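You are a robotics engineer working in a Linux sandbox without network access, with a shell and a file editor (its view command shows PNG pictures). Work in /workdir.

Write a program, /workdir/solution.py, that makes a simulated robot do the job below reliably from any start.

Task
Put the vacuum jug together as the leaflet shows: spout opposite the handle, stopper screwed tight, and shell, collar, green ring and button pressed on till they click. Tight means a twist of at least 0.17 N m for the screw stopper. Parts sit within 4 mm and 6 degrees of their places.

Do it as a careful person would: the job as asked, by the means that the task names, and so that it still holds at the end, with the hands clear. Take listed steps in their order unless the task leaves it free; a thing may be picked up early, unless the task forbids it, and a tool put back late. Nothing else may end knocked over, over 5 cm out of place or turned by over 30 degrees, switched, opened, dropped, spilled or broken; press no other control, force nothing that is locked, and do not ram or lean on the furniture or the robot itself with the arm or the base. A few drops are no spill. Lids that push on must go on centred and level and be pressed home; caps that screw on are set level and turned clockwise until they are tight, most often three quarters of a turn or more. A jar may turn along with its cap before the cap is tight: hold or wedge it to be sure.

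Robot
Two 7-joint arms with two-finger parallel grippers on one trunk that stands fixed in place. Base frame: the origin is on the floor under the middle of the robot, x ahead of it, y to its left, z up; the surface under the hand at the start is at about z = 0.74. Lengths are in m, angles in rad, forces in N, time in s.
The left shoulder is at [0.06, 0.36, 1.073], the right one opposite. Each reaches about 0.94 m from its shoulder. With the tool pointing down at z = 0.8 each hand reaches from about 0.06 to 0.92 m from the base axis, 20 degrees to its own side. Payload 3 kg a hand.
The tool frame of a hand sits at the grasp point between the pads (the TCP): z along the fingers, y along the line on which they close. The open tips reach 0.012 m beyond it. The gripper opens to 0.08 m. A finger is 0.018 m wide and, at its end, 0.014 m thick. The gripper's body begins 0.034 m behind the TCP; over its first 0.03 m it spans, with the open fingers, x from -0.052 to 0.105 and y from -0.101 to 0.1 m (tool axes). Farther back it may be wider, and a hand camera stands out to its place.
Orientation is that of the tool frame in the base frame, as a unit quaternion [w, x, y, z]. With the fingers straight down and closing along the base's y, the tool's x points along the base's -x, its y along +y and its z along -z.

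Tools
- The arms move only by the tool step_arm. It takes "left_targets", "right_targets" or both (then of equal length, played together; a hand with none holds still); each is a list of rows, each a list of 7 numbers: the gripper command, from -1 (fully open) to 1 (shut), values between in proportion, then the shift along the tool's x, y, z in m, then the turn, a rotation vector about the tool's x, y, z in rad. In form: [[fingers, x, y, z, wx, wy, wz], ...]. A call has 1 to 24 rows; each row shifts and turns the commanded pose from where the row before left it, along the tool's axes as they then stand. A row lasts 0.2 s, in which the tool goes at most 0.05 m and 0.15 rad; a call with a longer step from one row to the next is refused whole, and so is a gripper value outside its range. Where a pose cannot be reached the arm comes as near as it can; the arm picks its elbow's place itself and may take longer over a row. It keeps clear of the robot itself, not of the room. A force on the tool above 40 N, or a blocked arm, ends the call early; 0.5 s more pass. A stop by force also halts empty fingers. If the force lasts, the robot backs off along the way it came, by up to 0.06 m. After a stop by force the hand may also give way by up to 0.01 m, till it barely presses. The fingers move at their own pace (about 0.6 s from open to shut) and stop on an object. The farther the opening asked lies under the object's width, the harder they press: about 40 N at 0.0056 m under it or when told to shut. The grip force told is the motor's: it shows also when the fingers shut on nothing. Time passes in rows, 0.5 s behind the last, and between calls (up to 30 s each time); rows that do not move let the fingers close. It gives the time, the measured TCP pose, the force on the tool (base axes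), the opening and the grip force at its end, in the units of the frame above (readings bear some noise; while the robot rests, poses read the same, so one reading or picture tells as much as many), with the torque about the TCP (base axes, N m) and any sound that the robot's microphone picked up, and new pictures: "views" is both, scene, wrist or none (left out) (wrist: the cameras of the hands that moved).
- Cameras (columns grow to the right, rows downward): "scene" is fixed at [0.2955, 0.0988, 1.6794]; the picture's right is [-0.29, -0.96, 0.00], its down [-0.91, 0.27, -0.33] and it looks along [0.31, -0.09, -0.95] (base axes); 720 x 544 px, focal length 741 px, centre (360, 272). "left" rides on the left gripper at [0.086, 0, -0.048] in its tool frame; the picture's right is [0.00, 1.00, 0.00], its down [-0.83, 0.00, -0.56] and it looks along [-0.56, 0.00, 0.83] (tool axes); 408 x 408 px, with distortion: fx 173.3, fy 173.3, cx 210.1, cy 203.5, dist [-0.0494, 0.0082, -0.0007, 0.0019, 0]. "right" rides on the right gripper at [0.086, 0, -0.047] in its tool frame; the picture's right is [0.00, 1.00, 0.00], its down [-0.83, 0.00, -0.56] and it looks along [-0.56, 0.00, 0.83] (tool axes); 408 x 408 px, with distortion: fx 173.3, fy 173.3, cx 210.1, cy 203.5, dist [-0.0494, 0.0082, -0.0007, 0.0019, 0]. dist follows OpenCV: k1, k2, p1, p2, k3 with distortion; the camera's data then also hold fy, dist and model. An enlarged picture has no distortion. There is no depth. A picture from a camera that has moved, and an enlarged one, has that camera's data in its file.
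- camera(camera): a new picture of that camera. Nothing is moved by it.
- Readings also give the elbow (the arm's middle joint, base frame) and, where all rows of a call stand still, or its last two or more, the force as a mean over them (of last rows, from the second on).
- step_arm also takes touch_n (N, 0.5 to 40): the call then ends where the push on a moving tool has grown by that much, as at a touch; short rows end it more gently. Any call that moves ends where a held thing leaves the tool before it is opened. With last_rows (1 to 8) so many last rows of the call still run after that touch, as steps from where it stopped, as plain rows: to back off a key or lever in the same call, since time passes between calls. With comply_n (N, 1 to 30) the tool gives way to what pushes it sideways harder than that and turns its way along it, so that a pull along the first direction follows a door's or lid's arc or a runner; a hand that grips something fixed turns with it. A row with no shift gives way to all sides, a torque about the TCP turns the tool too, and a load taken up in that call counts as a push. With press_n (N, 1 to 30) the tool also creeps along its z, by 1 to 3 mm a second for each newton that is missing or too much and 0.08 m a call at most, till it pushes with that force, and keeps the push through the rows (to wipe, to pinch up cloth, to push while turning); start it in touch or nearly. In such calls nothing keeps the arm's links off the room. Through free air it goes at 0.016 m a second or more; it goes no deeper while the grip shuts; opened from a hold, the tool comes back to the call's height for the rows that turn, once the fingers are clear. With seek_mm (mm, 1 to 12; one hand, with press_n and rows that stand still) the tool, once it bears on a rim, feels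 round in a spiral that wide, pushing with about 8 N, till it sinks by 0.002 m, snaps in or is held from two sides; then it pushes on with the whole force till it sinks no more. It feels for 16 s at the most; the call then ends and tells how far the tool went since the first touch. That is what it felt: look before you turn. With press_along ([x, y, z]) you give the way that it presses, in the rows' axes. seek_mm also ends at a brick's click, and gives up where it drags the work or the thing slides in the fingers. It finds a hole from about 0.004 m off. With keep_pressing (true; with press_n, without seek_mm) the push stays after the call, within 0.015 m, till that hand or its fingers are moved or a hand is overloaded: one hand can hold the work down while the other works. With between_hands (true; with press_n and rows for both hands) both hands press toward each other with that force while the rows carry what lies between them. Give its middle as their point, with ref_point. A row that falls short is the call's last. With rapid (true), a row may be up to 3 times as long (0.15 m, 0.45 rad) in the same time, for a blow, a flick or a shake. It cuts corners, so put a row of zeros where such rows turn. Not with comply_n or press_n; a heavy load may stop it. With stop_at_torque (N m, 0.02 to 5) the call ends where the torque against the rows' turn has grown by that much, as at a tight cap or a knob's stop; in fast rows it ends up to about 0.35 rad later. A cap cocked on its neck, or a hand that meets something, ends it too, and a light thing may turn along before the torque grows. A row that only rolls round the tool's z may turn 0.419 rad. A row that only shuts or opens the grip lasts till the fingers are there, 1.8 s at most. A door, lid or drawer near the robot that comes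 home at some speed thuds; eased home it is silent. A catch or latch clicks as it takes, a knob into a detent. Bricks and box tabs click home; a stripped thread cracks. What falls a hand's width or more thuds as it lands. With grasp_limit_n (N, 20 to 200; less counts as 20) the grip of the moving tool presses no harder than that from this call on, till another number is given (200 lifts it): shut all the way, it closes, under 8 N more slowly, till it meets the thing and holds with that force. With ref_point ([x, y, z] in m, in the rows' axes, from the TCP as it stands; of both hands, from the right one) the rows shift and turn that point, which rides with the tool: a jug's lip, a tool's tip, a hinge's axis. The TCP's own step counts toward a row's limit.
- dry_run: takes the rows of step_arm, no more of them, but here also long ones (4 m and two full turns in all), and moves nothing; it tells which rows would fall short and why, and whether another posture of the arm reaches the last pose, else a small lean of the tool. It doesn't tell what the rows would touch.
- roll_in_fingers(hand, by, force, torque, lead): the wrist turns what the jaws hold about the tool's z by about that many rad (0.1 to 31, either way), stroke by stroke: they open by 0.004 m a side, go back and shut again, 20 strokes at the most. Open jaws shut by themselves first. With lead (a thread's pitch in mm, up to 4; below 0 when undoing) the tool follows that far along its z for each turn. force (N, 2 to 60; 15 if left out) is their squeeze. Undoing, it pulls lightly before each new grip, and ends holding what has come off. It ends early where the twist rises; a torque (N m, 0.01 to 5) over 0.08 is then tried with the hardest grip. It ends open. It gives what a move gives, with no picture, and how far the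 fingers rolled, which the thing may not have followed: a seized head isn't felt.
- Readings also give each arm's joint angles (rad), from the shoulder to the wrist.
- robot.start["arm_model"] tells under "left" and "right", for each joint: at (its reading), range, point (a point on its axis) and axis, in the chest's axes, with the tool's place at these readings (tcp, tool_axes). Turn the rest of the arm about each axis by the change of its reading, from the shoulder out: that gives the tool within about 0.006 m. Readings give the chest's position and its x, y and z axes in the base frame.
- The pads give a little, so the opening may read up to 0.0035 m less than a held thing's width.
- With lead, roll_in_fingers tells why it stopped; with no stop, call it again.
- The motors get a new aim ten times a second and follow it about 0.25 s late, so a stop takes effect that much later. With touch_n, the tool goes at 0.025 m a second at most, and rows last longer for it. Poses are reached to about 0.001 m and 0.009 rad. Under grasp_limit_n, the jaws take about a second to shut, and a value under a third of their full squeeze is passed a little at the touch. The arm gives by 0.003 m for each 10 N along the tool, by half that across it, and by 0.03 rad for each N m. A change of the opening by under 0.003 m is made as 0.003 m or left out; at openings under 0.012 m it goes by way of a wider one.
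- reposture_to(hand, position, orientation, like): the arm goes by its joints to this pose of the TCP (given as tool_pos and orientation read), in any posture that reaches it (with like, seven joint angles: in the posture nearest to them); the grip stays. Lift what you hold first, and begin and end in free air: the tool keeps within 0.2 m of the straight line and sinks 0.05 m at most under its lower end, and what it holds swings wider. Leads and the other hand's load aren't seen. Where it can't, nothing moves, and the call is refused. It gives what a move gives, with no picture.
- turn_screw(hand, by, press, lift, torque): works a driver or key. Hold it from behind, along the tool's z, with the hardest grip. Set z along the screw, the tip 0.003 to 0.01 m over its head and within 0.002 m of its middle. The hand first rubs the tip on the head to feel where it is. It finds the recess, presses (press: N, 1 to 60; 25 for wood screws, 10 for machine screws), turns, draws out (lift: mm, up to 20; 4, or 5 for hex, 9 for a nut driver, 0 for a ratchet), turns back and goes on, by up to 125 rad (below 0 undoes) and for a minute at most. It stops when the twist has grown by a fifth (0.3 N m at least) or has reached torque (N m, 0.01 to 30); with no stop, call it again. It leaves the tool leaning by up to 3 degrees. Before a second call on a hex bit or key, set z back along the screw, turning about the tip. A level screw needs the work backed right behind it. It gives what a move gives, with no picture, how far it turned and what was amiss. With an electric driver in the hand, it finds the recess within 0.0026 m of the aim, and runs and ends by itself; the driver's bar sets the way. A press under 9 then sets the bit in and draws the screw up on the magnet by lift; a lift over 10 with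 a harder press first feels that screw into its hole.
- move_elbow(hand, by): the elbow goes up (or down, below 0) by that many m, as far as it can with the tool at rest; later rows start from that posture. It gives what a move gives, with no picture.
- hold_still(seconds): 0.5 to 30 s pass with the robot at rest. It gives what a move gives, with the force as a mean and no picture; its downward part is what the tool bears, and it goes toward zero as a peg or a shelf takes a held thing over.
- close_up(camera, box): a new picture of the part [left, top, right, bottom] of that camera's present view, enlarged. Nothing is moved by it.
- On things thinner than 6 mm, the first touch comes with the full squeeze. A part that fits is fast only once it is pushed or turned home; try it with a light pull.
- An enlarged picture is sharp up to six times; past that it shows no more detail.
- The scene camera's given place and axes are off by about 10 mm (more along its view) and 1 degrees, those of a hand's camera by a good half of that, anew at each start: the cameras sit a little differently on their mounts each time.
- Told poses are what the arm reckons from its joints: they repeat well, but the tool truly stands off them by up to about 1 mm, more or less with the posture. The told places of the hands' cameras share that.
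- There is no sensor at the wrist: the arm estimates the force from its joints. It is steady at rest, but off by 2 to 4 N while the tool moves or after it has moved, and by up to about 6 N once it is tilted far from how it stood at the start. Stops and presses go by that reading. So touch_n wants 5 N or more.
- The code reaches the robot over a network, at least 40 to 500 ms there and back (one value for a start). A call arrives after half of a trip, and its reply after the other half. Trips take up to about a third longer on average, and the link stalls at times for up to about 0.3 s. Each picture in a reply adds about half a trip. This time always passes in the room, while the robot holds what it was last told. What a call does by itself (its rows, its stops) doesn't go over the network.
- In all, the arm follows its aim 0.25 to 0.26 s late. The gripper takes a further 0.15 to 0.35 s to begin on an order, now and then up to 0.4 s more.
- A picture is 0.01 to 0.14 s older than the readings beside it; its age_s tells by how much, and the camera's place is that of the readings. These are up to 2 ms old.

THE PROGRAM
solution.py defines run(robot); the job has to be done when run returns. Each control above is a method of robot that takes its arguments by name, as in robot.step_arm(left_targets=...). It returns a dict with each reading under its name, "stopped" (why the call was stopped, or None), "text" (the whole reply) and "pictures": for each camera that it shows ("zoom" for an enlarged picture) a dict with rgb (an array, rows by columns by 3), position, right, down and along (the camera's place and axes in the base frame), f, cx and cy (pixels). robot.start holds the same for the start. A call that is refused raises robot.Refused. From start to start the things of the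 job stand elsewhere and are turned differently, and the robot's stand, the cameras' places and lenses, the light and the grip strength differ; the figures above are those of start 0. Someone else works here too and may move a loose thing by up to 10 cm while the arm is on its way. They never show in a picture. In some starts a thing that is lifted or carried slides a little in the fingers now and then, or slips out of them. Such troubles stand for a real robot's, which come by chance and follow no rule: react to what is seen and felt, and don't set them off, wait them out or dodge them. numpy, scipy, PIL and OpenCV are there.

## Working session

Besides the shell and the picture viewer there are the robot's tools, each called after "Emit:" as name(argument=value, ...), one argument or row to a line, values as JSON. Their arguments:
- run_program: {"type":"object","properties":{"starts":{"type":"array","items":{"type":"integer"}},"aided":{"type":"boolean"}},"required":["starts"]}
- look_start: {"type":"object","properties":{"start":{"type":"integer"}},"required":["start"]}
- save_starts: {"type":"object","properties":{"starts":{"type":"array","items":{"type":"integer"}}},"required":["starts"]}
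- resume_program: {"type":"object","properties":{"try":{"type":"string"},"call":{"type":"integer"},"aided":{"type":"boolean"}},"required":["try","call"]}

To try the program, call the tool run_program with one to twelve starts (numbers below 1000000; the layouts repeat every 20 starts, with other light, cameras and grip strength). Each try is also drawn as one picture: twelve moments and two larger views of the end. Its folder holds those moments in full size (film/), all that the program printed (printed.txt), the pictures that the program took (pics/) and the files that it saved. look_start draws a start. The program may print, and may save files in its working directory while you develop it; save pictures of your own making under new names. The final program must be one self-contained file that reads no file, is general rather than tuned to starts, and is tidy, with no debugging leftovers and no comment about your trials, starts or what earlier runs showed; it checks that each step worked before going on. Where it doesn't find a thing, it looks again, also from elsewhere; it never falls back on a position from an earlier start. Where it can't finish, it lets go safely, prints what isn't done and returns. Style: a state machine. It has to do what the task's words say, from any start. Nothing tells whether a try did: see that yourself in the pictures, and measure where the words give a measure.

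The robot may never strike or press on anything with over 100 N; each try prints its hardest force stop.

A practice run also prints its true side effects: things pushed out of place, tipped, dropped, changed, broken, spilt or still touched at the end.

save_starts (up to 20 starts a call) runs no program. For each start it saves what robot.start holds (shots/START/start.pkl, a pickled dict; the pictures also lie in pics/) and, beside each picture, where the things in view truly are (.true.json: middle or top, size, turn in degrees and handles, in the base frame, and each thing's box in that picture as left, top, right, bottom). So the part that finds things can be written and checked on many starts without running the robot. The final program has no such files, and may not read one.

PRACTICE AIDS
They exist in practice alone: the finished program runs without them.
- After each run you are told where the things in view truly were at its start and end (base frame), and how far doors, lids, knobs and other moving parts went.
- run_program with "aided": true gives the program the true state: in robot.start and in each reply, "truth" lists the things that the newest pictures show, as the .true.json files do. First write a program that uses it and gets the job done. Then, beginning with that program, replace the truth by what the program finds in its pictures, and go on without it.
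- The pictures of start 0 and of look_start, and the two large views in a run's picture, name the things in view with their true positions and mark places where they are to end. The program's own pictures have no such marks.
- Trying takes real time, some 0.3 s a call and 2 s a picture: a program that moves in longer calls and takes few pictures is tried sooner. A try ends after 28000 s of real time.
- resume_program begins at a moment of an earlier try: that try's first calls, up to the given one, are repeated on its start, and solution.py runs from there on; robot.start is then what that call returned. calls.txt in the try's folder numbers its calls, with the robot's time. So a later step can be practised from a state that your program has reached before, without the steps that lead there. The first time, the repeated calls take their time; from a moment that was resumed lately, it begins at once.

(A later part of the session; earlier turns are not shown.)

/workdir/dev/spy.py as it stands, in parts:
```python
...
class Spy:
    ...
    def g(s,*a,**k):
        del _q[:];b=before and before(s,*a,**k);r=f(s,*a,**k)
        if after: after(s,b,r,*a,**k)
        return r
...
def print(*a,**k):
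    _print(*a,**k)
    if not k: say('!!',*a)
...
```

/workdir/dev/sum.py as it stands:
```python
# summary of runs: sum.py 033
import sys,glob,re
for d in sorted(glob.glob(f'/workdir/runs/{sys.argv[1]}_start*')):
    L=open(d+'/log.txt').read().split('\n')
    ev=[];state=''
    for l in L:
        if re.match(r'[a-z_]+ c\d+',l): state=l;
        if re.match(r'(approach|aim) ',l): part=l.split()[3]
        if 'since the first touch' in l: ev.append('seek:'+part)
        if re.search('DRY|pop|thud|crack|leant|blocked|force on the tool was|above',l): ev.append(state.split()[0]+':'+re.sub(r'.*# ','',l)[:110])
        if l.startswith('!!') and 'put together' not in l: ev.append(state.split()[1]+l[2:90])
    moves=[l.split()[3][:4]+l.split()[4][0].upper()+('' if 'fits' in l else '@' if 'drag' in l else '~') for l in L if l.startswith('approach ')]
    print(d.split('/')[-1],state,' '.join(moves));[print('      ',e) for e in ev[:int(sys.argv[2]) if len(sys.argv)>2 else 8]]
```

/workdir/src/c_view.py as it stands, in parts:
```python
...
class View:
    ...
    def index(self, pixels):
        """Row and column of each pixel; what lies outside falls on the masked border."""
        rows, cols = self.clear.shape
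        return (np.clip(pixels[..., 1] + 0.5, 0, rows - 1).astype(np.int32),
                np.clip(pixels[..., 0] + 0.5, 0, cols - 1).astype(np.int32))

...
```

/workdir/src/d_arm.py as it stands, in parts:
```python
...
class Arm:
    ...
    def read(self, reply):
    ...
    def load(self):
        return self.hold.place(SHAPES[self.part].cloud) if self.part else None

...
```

```bash
cd /workdir; python3 dev/sum.py 080; grep -B8 -A3 "missed the collar" runs/080_start212/log.txt | cut -c1-150; for d in runs/080_*; do python3 - $d <<'E'
import sys,re,numpy as np
s=open(sys.argv[1]+'/log.txt').read()
T=np.array([[float(x) for x in m] for m in re.findall(r' (-?\d\.\d\d)/(\d+\.\d)/(-?\d+)',s)])
y=re.findall(r'yaw shell \S+ d(\S+)',s)
print(sys.argv[1][-3:],len(T),'free %.2f'%np.median(T[:-4,0]),'last',T[-7:,0],'F',T[-3:,2],'jug turned',y[-1])
E
done
```

```text
080_start208 finish c518 t947 shelL@ cushR lineL shelL~ shelL sealR collR baskR stopL ringR buttR
080_start209 finish c512 t698 cushL lineL shelL~ shelL baskR~ sealR collR baskR stopR ringL buttR
080_start210 finish c531 t754 collR~ ringR~ cushR lineL shelL~ shelL sealL collR baskL stopR ringR buttR
080_start211 finish c498 t796 baskL~ cushL lineL shelL~ shelR sealR collR baskL stopR ringR buttR
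080_start212 finish c600 t864 baskR~ sealL~ cushL~ cushR collR~ lineL shelL sealL collR baskR stopL ringR buttL
       c170 pick: the fingers have missed the collar
080_start213 finish c544 t1034 ringR~ cushR lineL buttR~ shelL~ shelL sealL collL baskR stopR ringR buttL
       c156 approach: the button is no longer where it was
       seek:shell
080_start214 finish c527 t901 shelL~ buttL~ cushR lineL lineL shelL sealR collL baskR stopR ringR buttR
       c145 approach: the liner is no longer where it was
080_start215 finish c498 t835 cushR~ shelL~ cushR lineL shelL sealR collL baskR stopL ringR buttL
   letgo calls 2 w50.2 of 43.2
inspect c166 t295
   measure cushion [ 0.3 -0.6 -2.8] z5.2 tilt 0.014 q 0.87 0.87 0.76 0.69 0.93 v48
choose c170 t299
approach c170 t299 collar right aside[ 0.44 -0.15] gap 28 lean 0.00
   measure collar [-0.3  0.7 -0.6] z-0.6 tilt 0.000 q 0.69 0.69 0.68 0.66 0.77 v50
   yaw collar -170.9 d-2.9 q 0.89 v51
   descend 34.6 short 0.6 F1.0
!! pick: the fingers have missed the collar
recover c181 t313
survey c184 t318
locate c205 t345
208 42 free -0.06 last [-0.03  0.16  0.04  0.12 -0.07  0.21  0.19] F [ 7. 10.  7.] jug turned -62.8
209 41 free 0.06 last [0.07 0.02 0.   0.06 0.36 0.35 0.49] F [7. 8. 6.] jug turned -40.8
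210 42 free -0.04 last [-0.02  0.03  0.03  0.07  0.19  0.18  0.15] F [7. 7. 7.] jug turned -64.6
211 40 free -0.02 last [ 0.04 -0.06 -0.03  0.09 -0.16  0.25  0.27] F [7. 8. 7.] jug turned -22.7
212 44 free -0.04 last [ 0.13  0.19 -0.12  0.01  0.24  0.1   0.34] F [7. 8. 9.] jug turned -104.1
213 41 free 0.12 last [-0.04  0.15  0.17  0.2   0.38  0.3   0.37] F [7. 7. 7.] jug turned -42.8
214 40 free -0.01 last [ 0.02 -0.13 -0.07 -0.03  0.11  0.33  0.35] F [5. 6. 9.] jug turned -22.0
215 39 free 0.02 last [ 0.13 -0.02 -0.08 -0.07  0.2   0.21  0.41] F [ 7.  6. 10.] jug turned -21.4
```

View /workdir/runs/080_start212/film.png

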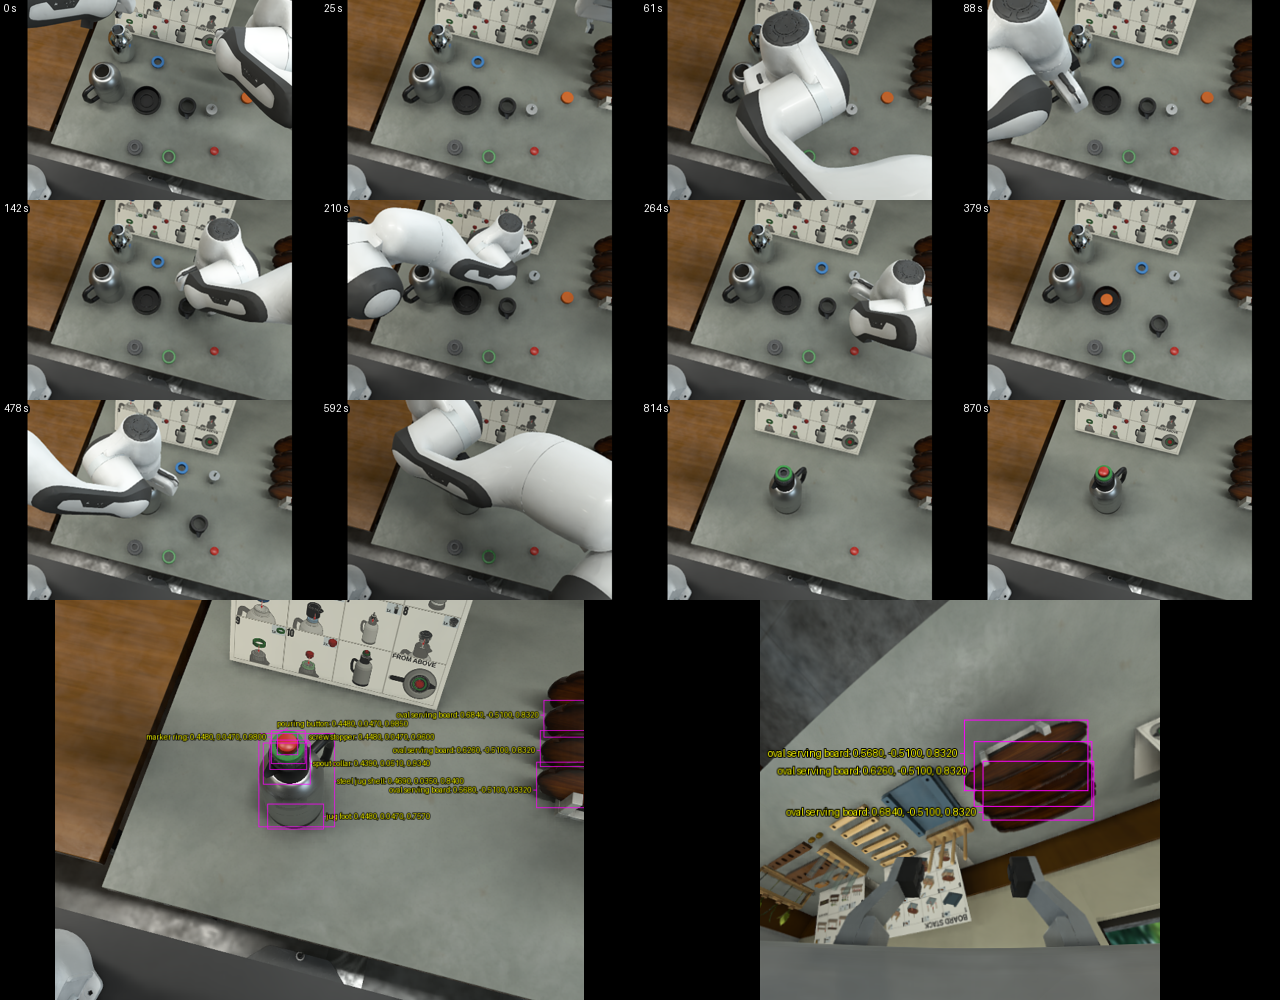

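```bash
cd /workdir; cat > dev/t41.py <<'E'
import sys,re,glob,numpy as np
np.set_printoptions(precision=2,suppress=True,linewidth=200)
rows=[]
for f in sorted(glob.glob('/workdir/runs/0[4-9]*/log.txt')):
    s=open(f).read()
    if s.count('\nscrew c')!=1: continue
    s=s[s.index('\nscrew c'):]
    if 'yaw shell' not in s: continue
    y=float(re.findall(r'yaw shell \S+ d(\S+)',s)[0]);s=s[:s.index('release c')]
    segs=[np.array([[float(x) for x in m] for m in re.findall(r' (-?\d\.\d\d)/(\d+\.\d)/(-?\d+)',g)]) for g in s.split('regrip')]
    T=np.vstack([g[1:] for g in segs if len(g)>1]);k=abs(y)/20.6;n=int(k+0.3)
    free=T[3:len(T)-n-2,0]
    if len(free)>8 and n>0:
        rows.append((n,T[-n:,0].mean()-free.mean(),free.mean(),free.std(),T[-n:,2].mean(),*( [T[-n:-1,0].mean()-free.mean()] if n>1 else [np.nan])));print(f.split('/')[3],len(T),'turned %.0f'%y,np.array(rows[-1]),T[-n-2:,0])
R=np.array(rows);print(len(R),'rise',np.average(R[:,1],weights=R[:,0]),'sd',R[:,1].std(),'without last',np.nanmean(R[:,5]),'free',R[:,2].mean(),R[:,2].std(),'noise',R[:,3].mean())
E
python3 dev/t41.py | tail -45
```

```text
046_start88 38 turned -63 [ 3.    0.22 -0.07  0.07  6.33  0.12] [0.04 0.06 0.03 0.07 0.33]
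046_start91 36 turned -22 [ 1.    0.38 -0.09  0.05  9.     nan] [0.03 0.21 0.29]
046_start94 36 turned -23 [ 1.    0.32 -0.09  0.08  7.     nan] [0.07 0.22 0.23]
046_start95 37 turned -42 [ 2.    0.22 -0.09  0.07  6.    0.17] [0.03 0.2  0.08 0.19]
046_start97 36 turned -22 [1.   0.29 0.03 0.08 9.    nan] [0.2  0.31 0.32]
046_start99 36 turned -22 [ 1.    0.5  -0.01  0.09  8.     nan] [0.04 0.   0.49]
048_start108 36 turned -23 [1.   0.44 0.06 0.07 6.    nan] [0.2  0.39 0.5 ]
048_start86 36 turned -23 [ 1.    0.29 -0.12  0.06  6.     nan] [-0.03  0.26  0.17]
050_start101 37 turned -39 [2.   0.3  0.03 0.05 9.   0.3 ] [0.07 0.24 0.33 0.34]
050_start102 36 turned -22 [1.   0.37 0.09 0.06 9.    nan] [0.29 0.35 0.46]
050_start106 36 turned -19 [ 1.    0.5  -0.03  0.09  8.     nan] [0.02 0.18 0.47]
050_start109 36 turned -22 [1.   0.5  0.04 0.09 6.    nan] [0.05 0.48 0.54]
050_start110 36 turned -22 [ 1.    0.4  -0.11  0.06  9.     nan] [0.01 0.08 0.29]
050_start128 37 turned -41 [ 2.    0.23 -0.08  0.09  8.    0.2 ] [-0.07  0.06  0.11  0.19]
051_start111 36 turned -22 [ 1.    0.33 -0.01  0.08  7.     nan] [-0.04  0.39  0.32]
051_start112 36 turned -23 [1.   0.36 0.09 0.06 7.    nan] [0.27 0.44 0.45]
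051_start113 38 turned -64 [3.   0.3  0.03 0.09 7.67 0.26] [ 0.4  -0.02  0.23  0.36  0.41]
051_start114 37 turned -44 [2.   0.27 0.12 0.07 8.   0.33] [0.22 0.27 0.45 0.32]
051_start115 37 turned -41 [2.   0.32 0.04 0.06 6.5  0.33] [0.13 0.19 0.37 0.36]
051_start116 37 turned -42 [ 2.    0.17 -0.18  0.09  8.5   0.03] [-0.2   0.04 -0.15  0.13]
051_start117 37 turned -43 [2.   0.27 0.06 0.06 6.5  0.1 ] [0.2  0.31 0.16 0.49]
051_start118 36 turned -24 [1.   0.39 0.14 0.08 8.    nan] [0.09 0.42 0.53]
060_start118 38 turned -64 [3.   0.23 0.15 0.1  6.33 0.17] [0.23 0.32 0.26 0.38 0.49]
067_start139 37 turned -42 [2.   0.31 0.03 0.06 5.5  0.32] [0.06 0.25 0.35 0.32]
068_start141 36 turned -22 [1.   0.39 0.1  0.08 8.    nan] [0.22 0.56 0.49]
068_start142 37 turned -43 [ 2.    0.26 -0.01  0.05  7.5   0.19] [-0.01  0.24  0.18  0.31]
068_start143 36 turned -22 [ 1.    0.4  -0.11  0.04  9.     nan] [-0.07  0.14  0.29]
068_start144 37 turned -42 [2.   0.25 0.15 0.07 7.   0.09] [0.1  0.48 0.24 0.56]
068_start145 37 turned -43 [ 2.    0.26 -0.07  0.07  8.5   0.25] [-0.12  0.1   0.18  0.19]
068_start146 36 turned -18 [1.   0.34 0.05 0.08 8.    nan] [0.15 0.36 0.39]
074_start140 37 turned -43 [2.   0.29 0.04 0.09 7.5  0.19] [0.1  0.21 0.23 0.44]
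075_start149 36 turned -20 [ 1.    0.37 -0.01  0.07  8.     nan] [0.11 0.22 0.36]
076_start157 38 turned -63 [3.   0.22 0.08 0.06 6.33 0.17] [0.09 0.29 0.33 0.16 0.4 ]
077_start166 38 turned -63 [ 3.    0.21 -0.22  0.09  6.67  0.21] [-0.01 -0.04 -0.09  0.08  0.  ]
078_start169 39 turned -83 [4.   0.22 0.07 0.07 7.   0.19] [0.22 0.31 0.16 0.27 0.37 0.36]
078_start173 37 turned -43 [2.   0.37 0.07 0.06 6.5  0.38] [0.05 0.3  0.45 0.43]
080_start208 38 turned -63 [ 3.    0.23 -0.05  0.1   8.67  0.22] [0.16 0.04 0.12 0.21 0.19]
080_start209 37 turned -41 [2.   0.38 0.04 0.05 7.   0.31] [0.06 0.36 0.35 0.49]
080_start210 38 turned -65 [ 3.    0.23 -0.06  0.09  7.    0.24] [0.03 0.07 0.19 0.18 0.15]
080_start211 36 turned -23 [ 1.    0.29 -0.02  0.06  7.     nan] [0.09 0.25 0.27]
080_start212 40 turned -104 [ 5.    0.22 -0.04  0.05  6.8   0.17] [0.15 0.13 0.19 0.01 0.24 0.1  0.34]
080_start213 37 turned -43 [2.   0.23 0.1  0.08 7.   0.2 ] [0.17 0.38 0.3  0.37]
080_start214 36 turned -22 [ 1.    0.37 -0.02  0.05  9.     nan] [0.11 0.33 0.35]
080_start215 36 turned -21 [ 1.    0.4   0.01  0.07 10.     nan] [0.2  0.21 0.41]
52 rise 0.28835869565217387 sd 0.08101770287307408 without last 0.2204814814814815 free -0.0007435897435897431 0.08791788163906172 noise 0.07256616848249339
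```

```bash
cd /workdir; for r in 027_start41 028_start42; do echo == $r; grep -B5 -A3 "heard: .*pop" runs/$r/log.txt | rev | cut -c1-260 | rev | head -24; done; sed -i 's#runs/0\[4-9\]\*#runs/0[23]*#' dev/t41.py; python3 dev/t41.py | tail -22; sed -i 's#runs/0\[23\]\*#runs/0[4-9]*#' dev/t41.py
```

```text
== 027_start41
== 028_start42
028_start44 36 turned -16 [ 1.    0.55 -0.08  0.08 14.     nan] [0.09 0.24 0.47]
033_start60 38 turned -64 [ 3.    0.34  0.17  0.08 11.    0.21] [0.14 0.45 0.39 0.37 0.77]
033_start61 37 turned -43 [ 2.    0.4   0.01  0.1  10.5   0.34] [0.05 0.15 0.35 0.47]
033_start62 37 turned -36 [ 2.    0.47 -0.03  0.08  9.5   0.42] [-0.04  0.17  0.39  0.49]
033_start67 49 turned 71 [ 3.    0.26  0.04  0.1  10.33  0.28] [0.27 0.2  0.34 0.29 0.28]
033_start68 37 turned -40 [ 2.    0.31 -0.07  0.06 10.5   0.31] [0.02 0.23 0.24 0.24]
033_start69 36 turned -22 [ 1.    0.41 -0.03  0.07  8.     nan] [0.08 0.43 0.38]
033_start70 37 turned -44 [ 2.    0.39 -0.03  0.05 10.5   0.33] [0.07 0.16 0.3  0.43]
033_start71 36 turned -22 [ 1.    0.39 -0.01  0.08 11.     nan] [0.09 0.34 0.38]
9 rise 0.3710703012912482 sd 0.07779588649856574 without last 0.31439972899728996 free -0.0023405600722673915 0.06835720029036334 noise 0.07847918959222693bash: rev: command not found
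bash: rev: command not found
bash: rev: command not found
bash: rev: command not found
```

```bash
cd /workdir; for r in 027_start41 028_start42; do echo == $r; grep -B4 -A3 "heard: .*pop" runs/$r/log.txt | python3 -c "
import sys
for l in list(sys.stdin)[:20]: print(l.rstrip()[-230:])"; done; grep -n "press_n\|PRESS" runs/033_start67/solution.py runs/028_start42/solution.py | head
```

```text
== 027_start41
      # 441 ['stopped in row 3 (left hand): the torque grew by the amount asked'] z233.2 F1.1 w50.8
      # 442 ['stopped in row 3 (left hand): the torque grew by the amount asked'] z233.1 F1.2 w50.8
      # 443 ['stopped in row 3 (left hand): the torque grew by the amount asked'] z233.1 F2.4 w50.8
      # 444 ['stopped in row 2 (left hand): the torque grew by the amount asked'] z233.0 F2.1 w50.8
      # 451 ['heard: pop', 'stopped in row 5 (left hand): the torque grew by the amount asked'] z237.5 F2.3 w39.7
      # 452 ['stopped in row 5 (left hand): the held thing left the tool'] z236.9 F7.7 w0.0
release c459 t876
inspect c461 t879
== 028_start42
      # 316 touch z240.4 F-1.1 w50.6
      # 317 touch z240.4 F-1.0 w50.6
   descend 28.4 short 4.4 F-1.0
screw c317 t616
      # 318 ['heard: pop'] z240.2 F14.2 w50.6
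 -0.01/240.2/14 0.00/239.9/14 -0.05/239.5/11 -0.10/239.5/13 -0.01/239.3/12 -0.08/239.1/14 -0.10/238.9/14 -0.02/238.7/12 -0.02/238.5/14   regrip w51.1
.09/231.1/14 -0.03/230.9/13 -0.06/230.7/12 0.00/230.3/13 -0.06/230.1/13 0.04/230.1/14 0.08/230.0/14 0.00/229.9/15 0.17/229.9/16 -0.03/229.9/16 -0.03/229.9/12 0.01/229.8/15 0.09/229.9/12 -0.02/229.8/14 -0.05/229.8/14   regrip w50.8
 -0.15/229.8/13 -0.21/229.6/12 0.08/229.4/13   regrip w51.1
runs/033_start67/solution.py:1163:SCREW_PRESS, SCREW_TWIST = 10, 0.26
runs/033_start67/solution.py:1547:                arm.play([arm.row()] * 2, press_n=8, seek_mm=3)
runs/033_start67/solution.py:1578:                arm.play(rows, press_n=SCREW_PRESS, press_along=arm.press_way.tolist(), keep_pressing=True)
runs/033_start67/solution.py:1585:            arm.play([arm.row(-arm.GIVE * SCREW_PRESS * arm.press_way)])
runs/028_start42/solution.py:1152:SCREW_PRESS, SCREW_TWIST = 14, 0.27
runs/028_start42/solution.py:1523:                arm.play([arm.row()] * 2, press_n=8, seek_mm=3)
runs/028_start42/solution.py:1547:        press = {"press_n": SCREW_PRESS, "keep_pressing": True}
runs/028_start42/solution.py:1563:            arm.play([arm.row([0, 0, -arm.GIVE * SCREW_PRESS])])
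```

```bash
cd /workdir; grep -A22 "missed the collar" runs/080_start212/log.txt | cut -c1-170; grep -B12 -A8 "since the first touch" runs/080_start213/log.txt | cut -c1-170
```

```text
!! pick: the fingers have missed the collar
recover c181 t313
survey c184 t318
locate c205 t345
    foot[445  48] cush[445  48] seal[603 -48] ring[270 -78] butt[ 326 -223] shel[456 187] line[613 183] coll[ 400 -151] stop[270  39] bask[ 582 -169]
choose c205 t345
examine c205 t345
   stance collar tilt 0.00 q 0.77 [ 399.  -150.7  763.5] yaw -172 v62
choose c213 t390
approach c213 t390 liner left fits gap 26 lean 0.00
   measure liner [ 0.2  0.7 -0.1] z-0.1 tilt 0.000 q 0.86 0.86 0.88 0.86 0.88 v64
   descend 34.9 short -0.1 F3.4
   hold [-0. -0.  0.] [ 0. -0.  0.] w43.8 q 0.86 v65
carry c226 t413
aim c227 t413 liner left fits gap 26 lean 0.00
   measure foot [ 1.7 -0.4  0.2] z0.2 tilt 0.000 q 0.83 0.84 0.77 0.83 0.82 v67
insert c232 t418
   hold [-0.  0. -0.] [ 0. -0.  0.] w43.8 q 0.93 v68
   hold [-0.  0.  0.] [ 0. -0.  0.] w43.8 q 0.92 v69
   hold [-0. -0.  0.] [ 0. -0.  0.] w43.8 q 0.91 v70
   hold [-0. -0. -0.] [ 0. -0.  0.] w43.8 q 0.92 v71
   hold [-0. -0.  0.] [ 0. -0.  0.] w43.8 q 0.92 v72
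   hold [-0.  0.  0.] [ 0. -0.  0.] w43.8 q 0.92 v73
aim c233 t498 shell left fits gap 30 lean 0.01
   measure liner [ 0.   0.2 -0.3] z20.7 tilt 0.000 q 0.85 0.85 v75
sleeve c235 t506
   hold [ 0.1  0.2 -0.2] [ 2.2  9.1 -0. ] w51.5 q 0.51 0.83 0.90 v77
   descend 130.0 short 0.4 F-2.7
   hold [ 0.  -0.   0.3] [-0.3  0.3  0. ] w51.5 q 0.92 0.75 0.75 v79
insert c243 t520
   hold [ 0. -0. -0.] [-0.2  0.1  0. ] w51.5 q 0.92 0.81 0.82 v81
   lined [-0.1  0.7 -0.7] [ 1.3 -3.7]
      # 247 touch z200.0 F1.0 w51.5
      # 248 touch z199.2 F-1.3 w51.5
   descend 20.1 short 16.4 F-1.3
      # 249 ['the left tool went since the first touch: [0.0023, 0.0009, -0.0001]'] z183.6 F7.6 w51.2
   descend 0.8 short 0.8 F7.4
press c250 t548
      # 257 ['heard: snap'] z182.4 F21.6 w51.2
   push 8 dz -1.2 1 F13.4
   letgo calls 2 w59.1 of 52.0
inspect c260 t561
   measure shell [ 1.2 -2.  -3.1] z15.9 tilt 0.006 q 0.85 0.85 0.76 0.83 0.92 v83
   yaw shell -170.1 d9.9 q 0.69 v84
```

Emit:
run_program(
  starts=[220,221,222,223,224,225,226,227],
)

```text
start 220: the program ran to its end; ended at 816 s after 550 calls; force stops 0; side effects: none; picture: runs/081_start220/film.png
truly, at the start (base frame, m): jug foot middle [0.626, 0.016, 0.757], turned -93.0 degrees; liner cushion middle [0.533, -0.083, 0.748], turned -13.0 degrees; mirrored flask liner middle [0.714, 0.221, 0.822], turned -39.0 degrees; neck seal middle [0.466, 0.048, 0.747], turned 33.0 degrees; tea leaf basket middle [0.677, -0.076, 0.781], turned 84.0 degrees; steel jug shell middle [0.553, 0.23, 0.781], turned -96.0 degrees; spout collar middle [0.57, -0.178, 0.763], turned -103.0 degrees; screw stopper middle [0.376, 0.086, 0.762], turned 160.0 degrees; marker ring middle [0.474, -0.192, 0.745], turned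 4.0 degrees; pouring button middle [0.619, -0.075, 0.751], turned 175.0 degrees; oval serving board middle [0.668, -0.51, 0.832], turned -90.0 degrees; oval serving board middle [0.726, -0.51, 0.832], turned -90.0 degrees; oval serving board middle [0.784, -0.51, 0.832], turned -90.0 degrees; board holder middle [0.754, -0.51, 0.777], turned -90.0 degrees; oval serving board middle [0.842, -0.51, 0.832], turned -90.0 degrees; jug leaflet middle [0.847, -0.083, 0.873], turned -94.0 degrees
truly, at the end (base frame, m): jug foot middle [0.626, 0.015, 0.757], turned -115.0 degrees; liner cushion middle [0.626, 0.014, 0.753], turned 65.0 degrees; mirrored flask liner middle [0.625, 0.015, 0.843], turned -82.0 degrees; neck seal middle [0.624, 0.015, 0.926], turned 12.0 degrees; tea leaf basket middle [0.625, 0.015, 0.924], turned 81.0 degrees; steel jug shell middle [0.633, 0.039, 0.84], turned -107.0 degrees; spout collar middle [0.623, 0.005, 0.934], turned -107.0 degrees; screw stopper middle [0.626, 0.015, 0.96], turned 158.0 degrees; marker ring middle [0.626, 0.015, 0.98], turned 24.0 degrees; pouring button middle [0.626, 0.015, 0.984], turned -65.0 degrees; oval serving board middle [0.668, -0.51, 0.832], turned -90.0 degrees
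The jug is put together.
calls 550 MB 315

start 221: the program ran to its end; ended at 868 s after 557 calls; force stops 0; side effects: none; picture: runs/081_start221/film.png
truly, at the start (base frame, m): jug foot middle [0.324, -0.055, 0.757], turned 61.0 degrees; liner cushion middle [0.53, 0.083, 0.748], turned 151.0 degrees; mirrored flask liner middle [0.599, 0.24, 0.822], turned -15.0 degrees; neck seal middle [0.575, -0.079, 0.747], turned 168.0 degrees; tea leaf basket middle [0.416, -0.197, 0.781], turned 159.0 degrees; steel jug shell middle [0.371, 0.163, 0.781], turned 72.0 degrees; spout collar middle [0.472, -0.087, 0.763], turned -145.0 degrees; screw stopper middle [0.304, -0.266, 0.762], turned 76.0 degrees; marker ring middle [0.452, 0.013, 0.745], turned 79.0 degrees; pouring button middle [0.569, -0.283, 0.751], turned 155.0 degrees; oval serving board middle [0.626, -0.51, 0.832], turned -90.0 degrees; oval serving board middle [0.568, -0.51, 0.832], turned -90.0 degrees; oval serving board middle [0.684, -0.51, 0.832], turned -90.0 degrees; oval serving board middle [0.742, -0.51, 0.832], turned -90.0 degrees; board holder middle [0.654, -0.51, 0.777], turned -90.0 degrees; jug leaflet middle [0.794, -0.012, 0.873], turned -89.0 degrees
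truly, at the end (base frame, m): jug foot middle [0.326, -0.054, 0.757], turned 41.0 degrees; liner cushion middle [0.325, -0.054, 0.753], turned -109.0 degrees; mirrored flask liner middle [0.326, -0.054, 0.843], turned -76.0 degrees; neck seal middle [0.327, -0.053, 0.926], turned 169.0 degrees; tea leaf basket middle [0.327, -0.054, 0.924], turned 118.0 degrees; steel jug shell middle [0.319, -0.03, 0.84], turned -75.0 degrees; spout collar middle [0.328, -0.063, 0.934], turned -74.0 degrees; screw stopper middle [0.326, -0.054, 0.96], turned 55.0 degrees; marker ring middle [0.326, -0.054, 0.98], turned -160.0 degrees; pouring button middle [0.326, -0.054, 0.985], turned -65.0 degrees; oval serving board middle [0.568, -0.51, 0.832], turned -90.0 degrees; oval serving board middle [0.626, -0.51, 0.832], turned -90.0 degrees; oval serving board middle [0.684, -0.51, 0.832], turned -90.0 degrees
The jug is put together.
calls 557 MB 322

start 222: the program ran to its end; ended at 969 s after 438 calls; force stops 0; side effects: vj button is still touched; picture: runs/081_start222/film.png
truly, at the start (base frame, m): jug foot middle [0.514, 0.07, 0.757], turned -94.0 degrees; liner cushion middle [0.59, 0.192, 0.748], turned -89.0 degrees; mirrored flask liner middle [0.639, 0.284, 0.822], turned 173.0 degrees; neck seal middle [0.649, 0.009, 0.747], turned 31.0 degrees; tea leaf basket middle [0.63, -0.142, 0.781], turned -138.0 degrees; steel jug shell middle [0.335, 0.266, 0.781], turned -28.0 degrees; spout collar middle [0.516, -0.076, 0.763], turned 125.0 degrees; screw stopper middle [0.378, 0.038, 0.762], turned -166.0 degrees; marker ring middle [0.426, -0.2, 0.745], turned 109.0 degrees; pouring button middle [0.603, -0.064, 0.751], turned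 -112.0 degrees; oval serving board middle [0.618, -0.46, 0.832], turned -90.0 degrees; oval serving board middle [0.676, -0.46, 0.832], turned -90.0 degrees; oval serving board middle [0.734, -0.46, 0.832], turned -90.0 degrees; jug leaflet middle [0.826, -0.054, 0.873], turned -96.0 degrees; oval serving board middle [0.792, -0.46, 0.832], turned -90.0 degrees; board holder middle [0.704, -0.46, 0.777], turned -90.0 degrees
truly, at the end (base frame, m): jug foot middle [0.514, 0.07, 0.757], turned -94.0 degrees; liner cushion middle [0.59, 0.192, 0.748], turned -89.0 degrees; mirrored flask liner middle [0.639, 0.284, 0.822], turned 173.0 degrees; neck seal middle [0.802, 0.273, 0.747], turned -27.0 degrees; tea leaf basket middle [0.63, -0.142, 0.781], turned -138.0 degrees; steel jug shell middle [0.335, 0.266, 0.781], turned -28.0 degrees; spout collar middle [0.516, -0.076, 0.763], turned 125.0 degrees; screw stopper middle [0.378, 0.038, 0.762], turned -166.0 degrees; marker ring middle [0.426, -0.2, 0.745], turned 109.0 degrees; pouring button middle [0.087, 0.051, 0.154], turned -149.0 degrees; oval serving board middle [0.618, -0.46, 0.832], turned -90.0 degrees
set_aside: the button has left the fingers
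locate: the button is not to be seen
examine: what was taken for the button is something else
locate: the button is not to be seen
locate: the button is not to be seen
locate: the button is not to be seen
locate: the button is not to be seen
locate: the button is not to be seen
locate: the button is not to be seen
locate: the button is not to be seen
locate: the button is not to be seen
locate: the button is not to be seen
locate: the button is not to be seen
locate: the button is not to be seen
locate: the button is not to be seen
Not done: the cushion is not fitted.
Not done: the liner is not fitted.
Not done: the shell is not fitted.
Not done: the seal is not fitted.
Not done: the collar is not fitted.
Not done: the basket is not fitted.
Not done: the stopper is not fitted.
Not done: the ring is not fitted.
Not done: the button is not fitted.
calls 438 MB 315

start 223: the program ran to its end; ended at 796 s after 523 calls; force stops 0; side effects: none; picture: runs/081_start223/film.png
truly, at the start (base frame, m): jug foot middle [0.455, 0.156, 0.757], turned -115.0 degrees; liner cushion middle [0.491, 0.006, 0.748], turned -145.0 degrees; mirrored flask liner middle [0.592, 0.299, 0.822], turned -88.0 degrees; neck seal middle [0.611, -0.066, 0.747], turned -136.0 degrees; tea leaf basket middle [0.434, -0.219, 0.781], turned 3.0 degrees; steel jug shell middle [0.361, 0.377, 0.781], turned -129.0 degrees; spout collar middle [0.271, -0.075, 0.763], turned -78.0 degrees; screw stopper middle [0.374, 0.005, 0.762], turned 119.0 degrees; marker ring middle [0.378, -0.08, 0.745], turned -55.0 degrees; pouring button middle [0.273, 0.114, 0.751], turned 122.0 degrees; oval serving board middle [0.568, -0.41, 0.832], turned -90.0 degrees; oval serving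 board middle [0.626, -0.41, 0.832], turned -90.0 degrees; oval serving board middle [0.684, -0.41, 0.832], turned -90.0 degrees; board holder middle [0.654, -0.41, 0.777], turned -90.0 degrees; oval serving board middle [0.742, -0.41, 0.832], turned -90.0 degrees; jug leaflet middle [0.813, 0.021, 0.873], turned -89.0 degrees
truly, at the end (base frame, m): jug foot middle [0.455, 0.156, 0.757], turned -138.0 degrees; liner cushion middle [0.456, 0.156, 0.753], turned -168.0 degrees; mirrored flask liner middle [0.455, 0.156, 0.843], turned -131.0 degrees; neck seal middle [0.455, 0.156, 0.926], turned -139.0 degrees; tea leaf basket middle [0.455, 0.157, 0.924], turned 21.0 degrees; steel jug shell middle [0.467, 0.178, 0.84], turned -117.0 degrees; spout collar middle [0.451, 0.147, 0.934], turned -117.0 degrees; screw stopper middle [0.455, 0.156, 0.96], turned 131.0 degrees; marker ring middle [0.455, 0.156, 0.98], turned -55.0 degrees; pouring button middle [0.455, 0.156, 0.984], turned 115.0 degrees; oval serving board middle [0.568, -0.41, 0.832], turned -90.0 degrees
The jug is put together.
calls 523 MB 314

start 224: the program ran to its end; ended at 756 s after 518 calls; force stops 0; side effects: none; picture: runs/081_start224/film.png
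truly, at the start (base frame, m): jug foot middle [0.581, -0.014, 0.757], turned 45.0 degrees; liner cushion middle [0.51, -0.142, 0.748], turned 13.0 degrees; mirrored flask liner middle [0.658, 0.277, 0.822], turned -121.0 degrees; neck seal middle [0.443, 0.005, 0.747], turned 134.0 degrees; tea leaf basket middle [0.382, -0.075, 0.781], turned -144.0 degrees; steel jug shell middle [0.434, 0.242, 0.781], turned 161.0 degrees; spout collar middle [0.451, 0.11, 0.763], turned 100.0 degrees; screw stopper middle [0.386, -0.154, 0.762], turned -144.0 degrees; marker ring middle [0.501, -0.233, 0.745], turned 21.0 degrees; pouring button middle [0.301, -0.121, 0.751], turned -99.0 degrees; oval serving board middle [0.618, -0.46, 0.832], turned -90.0 degrees; jug leaflet middle [0.866, 0.031, 0.873], turned -81.0 degrees; oval serving board middle [0.676, -0.46, 0.832], turned -90.0 degrees; oval serving board middle [0.734, -0.46, 0.832], turned -90.0 degrees; board holder middle [0.704, -0.46, 0.777], turned -90.0 degrees; oval serving board middle [0.792, -0.46, 0.832], turned -90.0 degrees
truly, at the end (base frame, m): jug foot middle [0.582, -0.014, 0.757], turned -60.0 degrees; liner cushion middle [0.581, -0.014, 0.753], turned -91.0 degrees; mirrored flask liner middle [0.582, -0.015, 0.843], turned 94.0 degrees; neck seal middle [0.583, -0.015, 0.926], turned -50.0 degrees; tea leaf basket middle [0.582, -0.015, 0.924], turned 116.0 degrees; steel jug shell middle [0.6, -0.03, 0.84], turned 140.0 degrees; spout collar middle [0.574, -0.007, 0.934], turned 140.0 degrees; screw stopper middle [0.582, -0.014, 0.96], turned 111.0 degrees; marker ring middle [0.582, -0.014, 0.98], turned 81.0 degrees; pouring button middle [0.582, -0.014, 0.984], turned -103.0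 degrees; oval serving board middle [0.618, -0.46, 0.832], turned -90.0 degrees
The jug is put together.
calls 518 MB 304

start 225: the program ran to its end; ended at 891 s after 500 calls; force stops 0; side effects: none; picture: runs/081_start225/film.png
truly, at the start (base frame, m): jug foot middle [0.491, 0.087, 0.757], turned 1.0 degrees; liner cushion middle [0.622, 0.073, 0.748], turned 16.0 degrees; mirrored flask liner middle [0.518, 0.235, 0.822], turned 73.0 degrees; neck seal middle [0.365, 0.09, 0.747], turned -3.0 degrees; tea leaf basket middle [0.39, -0.106, 0.781], turned -142.0 degrees; steel jug shell middle [0.352, 0.226, 0.781], turned 108.0 degrees; spout collar middle [0.547, -0.042, 0.763], turned -179.0 degrees; screw stopper middle [0.449, -0.221, 0.762], turned 120.0 degrees; marker ring middle [0.301, -0.122, 0.745], turned -171.0 degrees; pouring button middle [0.381, 0.026, 0.751], turned 70.0 degrees; oval serving board middle [0.568, -0.46, 0.832], turned -90.0 degrees; oval serving board middle [0.626, -0.46, 0.832], turned -90.0 degrees; oval serving board middle [0.684, -0.46, 0.832], turned -90.0 degrees; board holder middle [0.654, -0.46, 0.777], turned -90.0 degrees; oval serving board middle [0.742, -0.46, 0.832], turned -90.0 degrees; jug leaflet middle [0.82, 0.029, 0.873], turned -75.0 degrees
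truly, at the end (base frame, m): jug foot middle [0.493, 0.086, 0.757], turned -124.0 degrees; liner cushion middle [0.492, 0.087, 0.753], turned 170.0 degrees; mirrored flask liner middle [0.492, 0.086, 0.843], turned -72.0 degrees; neck seal middle [0.491, 0.086, 0.926], turned -166.0 degrees; tea leaf basket middle [0.492, 0.086, 0.924], turned 113.0 degrees; steel jug shell middle [0.51, 0.069, 0.84], turned 136.0 degrees; spout collar middle [0.485, 0.093, 0.934], turned 136.0 degrees; screw stopper middle [0.493, 0.086, 0.96], turned 15.0 degrees; marker ring middle [0.493, 0.086, 0.98], turned -159.0 degrees; pouring button middle [0.493, 0.086, 0.984], turned 13.0 degrees; oval serving board middle [0.568, -0.46, 0.832], turned -90.0 degrees; oval serving board middle [0.626, -0.46, 0.832], turned -90.0 degrees
The jug is put together.
calls 500 MB 316

start 226: the program ran to its end; ended at 695 s after 474 calls; force stops 0; side effects: none; picture: runs/081_start226/film.png
truly, at the start (base frame, m): jug foot middle [0.61, 0.05, 0.757], turned -64.0 degrees; liner cushion middle [0.751, -0.043, 0.748], turned -40.0 degrees; mirrored flask liner middle [0.652, 0.24, 0.822], turned 75.0 degrees; neck seal middle [0.429, 0.039, 0.747], turned -102.0 degrees; tea leaf basket middle [0.598, -0.243, 0.781], turned -118.0 degrees; steel jug shell middle [0.486, 0.23, 0.781], turned 161.0 degrees; spout collar middle [0.422, -0.082, 0.763], turned -68.0 degrees; screw stopper middle [0.516, -0.223, 0.762], turned -95.0 degrees; marker ring middle [0.716, -0.126, 0.745], turned 154.0 degrees; pouring button middle [0.626, -0.182, 0.751], turned -119.0 degrees; oval serving board middle [0.718, -0.46, 0.832], turned -90.0 degrees; oval serving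 board middle [0.776, -0.46, 0.832], turned -90.0 degrees; oval serving board middle [0.834, -0.46, 0.832], turned -90.0 degrees; board holder middle [0.804, -0.46, 0.777], turned -90.0 degrees; oval serving board middle [0.892, -0.46, 0.832], turned -90.0 degrees; jug leaflet middle [0.909, -0.035, 0.873], turned -91.0 degrees
truly, at the end (base frame, m): jug foot middle [0.609, 0.051, 0.757], turned -81.0 degrees; liner cushion middle [0.609, 0.051, 0.753], turned -18.0 degrees; mirrored flask liner middle [0.609, 0.051, 0.843], turned 38.0 degrees; neck seal middle [0.61, 0.05, 0.926], turned -100.0 degrees; tea leaf basket middle [0.609, 0.05, 0.924], turned -75.0 degrees; steel jug shell middle [0.615, 0.075, 0.84], turned -103.0 degrees; spout collar middle [0.607, 0.041, 0.934], turned -102.0 degrees; screw stopper middle [0.609, 0.051, 0.96], turned -93.0 degrees; marker ring middle [0.609, 0.051, 0.98], turned 174.0 degrees; pouring button middle [0.609, 0.051, 0.984], turned -98.0 degrees
The jug is put together.
calls 474 MB 310

start 227: the program ran to its end; ended at 835 s after 489 calls; force stops 0; side effects: none; picture: runs/081_start227/film.png
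truly, at the start (base frame, m): jug foot middle [0.544, -0.08, 0.757], turned -92.0 degrees; liner cushion middle [0.665, -0.046, 0.748], turned 47.0 degrees; mirrored flask liner middle [0.697, 0.121, 0.822], turned 76.0 degrees; neck seal middle [0.634, -0.286, 0.747], turned 93.0 degrees; tea leaf basket middle [0.728, -0.159, 0.781], turned 58.0 degrees; steel jug shell middle [0.487, 0.096, 0.781], turned -174.0 degrees; spout collar middle [0.415, -0.068, 0.763], turned -164.0 degrees; screw stopper middle [0.427, -0.263, 0.762], turned -179.0 degrees; marker ring middle [0.526, -0.419, 0.745], turned -52.0 degrees; pouring button middle [0.346, -0.233, 0.751], turned 55.0 degrees; oval serving board middle [0.668, -0.61, 0.832], turned -90.0 degrees; oval serving board middle [0.726, -0.61, 0.832], turned -90.0 degrees; oval serving board middle [0.784, -0.61, 0.832], turned -90.0 degrees
truly, at the end (base frame, m): jug foot middle [0.542, -0.08, 0.757], turned -152.0 degrees; liner cushion middle [0.542, -0.08, 0.753], turned 47.0 degrees; mirrored flask liner middle [0.542, -0.081, 0.843], turned -3.0 degrees; neck seal middle [0.542, -0.081, 0.926], turned 55.0 degrees; tea leaf basket middle [0.542, -0.081, 0.924], turned 6.0 degrees; steel jug shell middle [0.566, -0.085, 0.84], turned 170.0 degrees; spout collar middle [0.532, -0.079, 0.934], turned 169.0 degrees; screw stopper middle [0.542, -0.08, 0.96], turned 147.0 degrees; marker ring middle [0.542, -0.08, 0.98], turned -12.0 degrees; pouring button middle [0.542, -0.08, 0.984], turned 75.0 degrees; oval serving board middle [0.668, -0.61, 0.832], turned -90.0 degrees
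The jug is put together.
calls 489 MB 313
```

```bash
cd /workdir; python3 dev/sum.py 081 4; sed -n 1,45p runs/081_start222/log.txt | cut -c1-190; python3 - <<'E'
import pickle,numpy as np,glob
J=pickle.load(open('runs/081_start222/joints.pkl','rb'))
np.set_printoptions(precision=3,suppress=True,linewidth=200)
for j in J:
    if 85<=j[0]<=110: print(j[0],j[1],np.array(j[2]),np.array(j[3]))
E
```

```text
081_start220 finish c548 t809 baskR~ buttR~ cushR lineL shelR~ shelL sealL collR baskR stopL ringR buttR
081_start221 finish c556 t863 collR~ ringR~ buttR~ cushL lineL shelL~ shelL sealR collR baskR stopL ringR buttR
081_start222 finish c436 t963 sealL~ buttL~
       c100 set_aside: the button has left the fingers
       recover:102 ['heard: thud'] z112.1 F0.2 w0.0
       c124 locate: the button is not to be seen
       c147 examine: what was taken for the button is something else
081_start223 finish c521 t789 shelR@ cushL lineL shelL~ shelR sealR collR baskR stopL ringR buttR
081_start224 finish c516 t750 sealR~ cushR lineL shelL~ shelL sealR collL baskR stopR ringR buttR
081_start225 finish c499 t886 cushL lineL shelL~ shelR sealL collR baskR stopR ringR buttL
081_start226 finish c472 t689 cushR lineL shelL~ shelL sealL collR baskR stopR ringR buttR
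081_start227 finish c487 t828 cushR lineL shelL~ shelL sealR collR baskR stopR ringR buttL
survey c0 t0
calibrate c23 t38
   cal [2.3 3.1 3.6] [-9.9 -5.3  1. ] [514.6  70.  740. ] 9 of 9 q 0.85 0.73 0.84 0.87 0.81 0.68 0.73 0.87 0.95 v16
   cal [-5.6  3.2 -4.3] [ 1.7  8.9 -3. ] [513.4  68.8 740. ] 9 of 9 q 0.84 0.69 0.79 0.84 0.77 0.69 0.70 0.82 0.93 v25
locate c68 t120
    foot[513  69] seal[649   8] ring[ 426 -201] butt[603 -64] cush[589 190] shel[354 254]/ line[639 282] coll[522 -85] stop[378  37] bask[ 631 -143]
choose c68 t120
approach c68 t120 seal left aside[0.8  0.27] gap 15 lean 0.00
   measure seal [-0.5  0.4  0.2] z0.2 tilt 0.000 q 0.91 0.91 0.66 0.91 0.86 v27
   descend 35.5 short -0.2 F2.5
   hold [0. 0. 0.] [0. 0. 0.] w34.9 q  v27
carry c77 t168
set_aside c78 t168 seal left aside[0.8  0.27] gap 14 lean 0.00
   hold [0. 0. 0.] [0. 0. 0.] w34.9 q  v27
      # 82 touch z18.9 F1.8 w34.9
      # 83 touch z18.8 F1.6 w34.9
   descend 19.6 short 8.3 F1.6
   letgo calls 2 w56.2 of 49.2
   measure seal [-0.1  0.1 -0. ] z-0.0 tilt 0.000 q 0.86 0.87 v28
choose c87 t184
approach c87 t184 button left aside[ 0.38 -0.09] gap 13 lean 0.20
   measure button [-0.6  0.1  0.7] z0.7 tilt 0.000 q 0.93 0.93 0.64 0.93 0.81 v30
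   descend 35.2 short -0.4 F1.2
   hold [-0.  -0.6 -0.6] [ -2.7 -25.6   0. ] w26.6 q 0.49 v31
carry c99 t203
set_aside c100 t203 button left aside[ 0.38 -0.09] gap 16 lean 0.18
      # 101 ['stopped in row 12 (left hand): the held thing left the tool'] z112.2 F-0.9 w0.0
!! set_aside: the button has left the fingers
recover c101 t207
      # 102 ['heard: thud'] z112.1 F0.2 w0.0
survey c104 t212
locate c124 t246
!! locate: the button is not to be seen
recover c124 t246
survey c126 t264
locate c147 t297
    foot[513  69] seal[801 272] ring[ 426 -201] butt[ 892 -372] cush[588 191] shel[353 255]/ line[640 282] coll[522 -85] stop[378  37] bask[ 631 -143]
choose c147 t297
examine c147 t297
   stance button tilt 0.00 q 0.17 [ 898.1 -355.3  750.8] yaw -0 v48
!! examine: what was taken for the button is something else
recover c151 t337
survey c154 t342
locate c175 t376
!! locate: the button is not to be seen
85 left [0.803 0.274 0.804] [ 0.     0.768  0.64  -0.001]
86 left [0.802 0.274 0.803] [ 0.     0.768  0.64  -0.001]
89 left [ 0.575 -0.144  0.954] [-0.001  0.818  0.576  0.   ]
90 left [ 0.575 -0.144  0.954] [-0.001  0.818  0.576  0.   ]
91 left [ 0.574 -0.144  0.853] [0.    0.82  0.573 0.   ]
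93 left [ 0.603 -0.062  0.809] [ 0.057  0.815  0.572 -0.08 ]
95 left [ 0.602 -0.062  0.8  ] [ 0.057  0.815  0.571 -0.081]
96 left [ 0.603 -0.062  0.764] [ 0.057  0.815  0.571 -0.081]
97 left [ 0.602 -0.062  0.764] [ 0.056  0.814  0.572 -0.084]
98 left [ 0.602 -0.062  0.794] [ 0.056  0.814  0.572 -0.084]
101 left [ 0.383 -0.084  0.852] [ 0.081  0.423  0.902 -0.042]
102 left [ 0.383 -0.084  0.852] [ 0.081  0.424  0.901 -0.043]
103 left [ 0.383 -0.084  0.852] [ 0.081  0.424  0.901 -0.043]
104 left [ 0.383 -0.085  0.953] [ 0.081  0.424  0.901 -0.043]
105 left [0.359 0.272 1.1  ] [ 0.024 -0.2    0.979  0.005]
107 left [0.591 0.27  1.1  ] [-0.145 -0.194  0.97  -0.03 ]
109 left [0.592 0.041 1.099] [-0.145 -0.199  0.969 -0.029]
```

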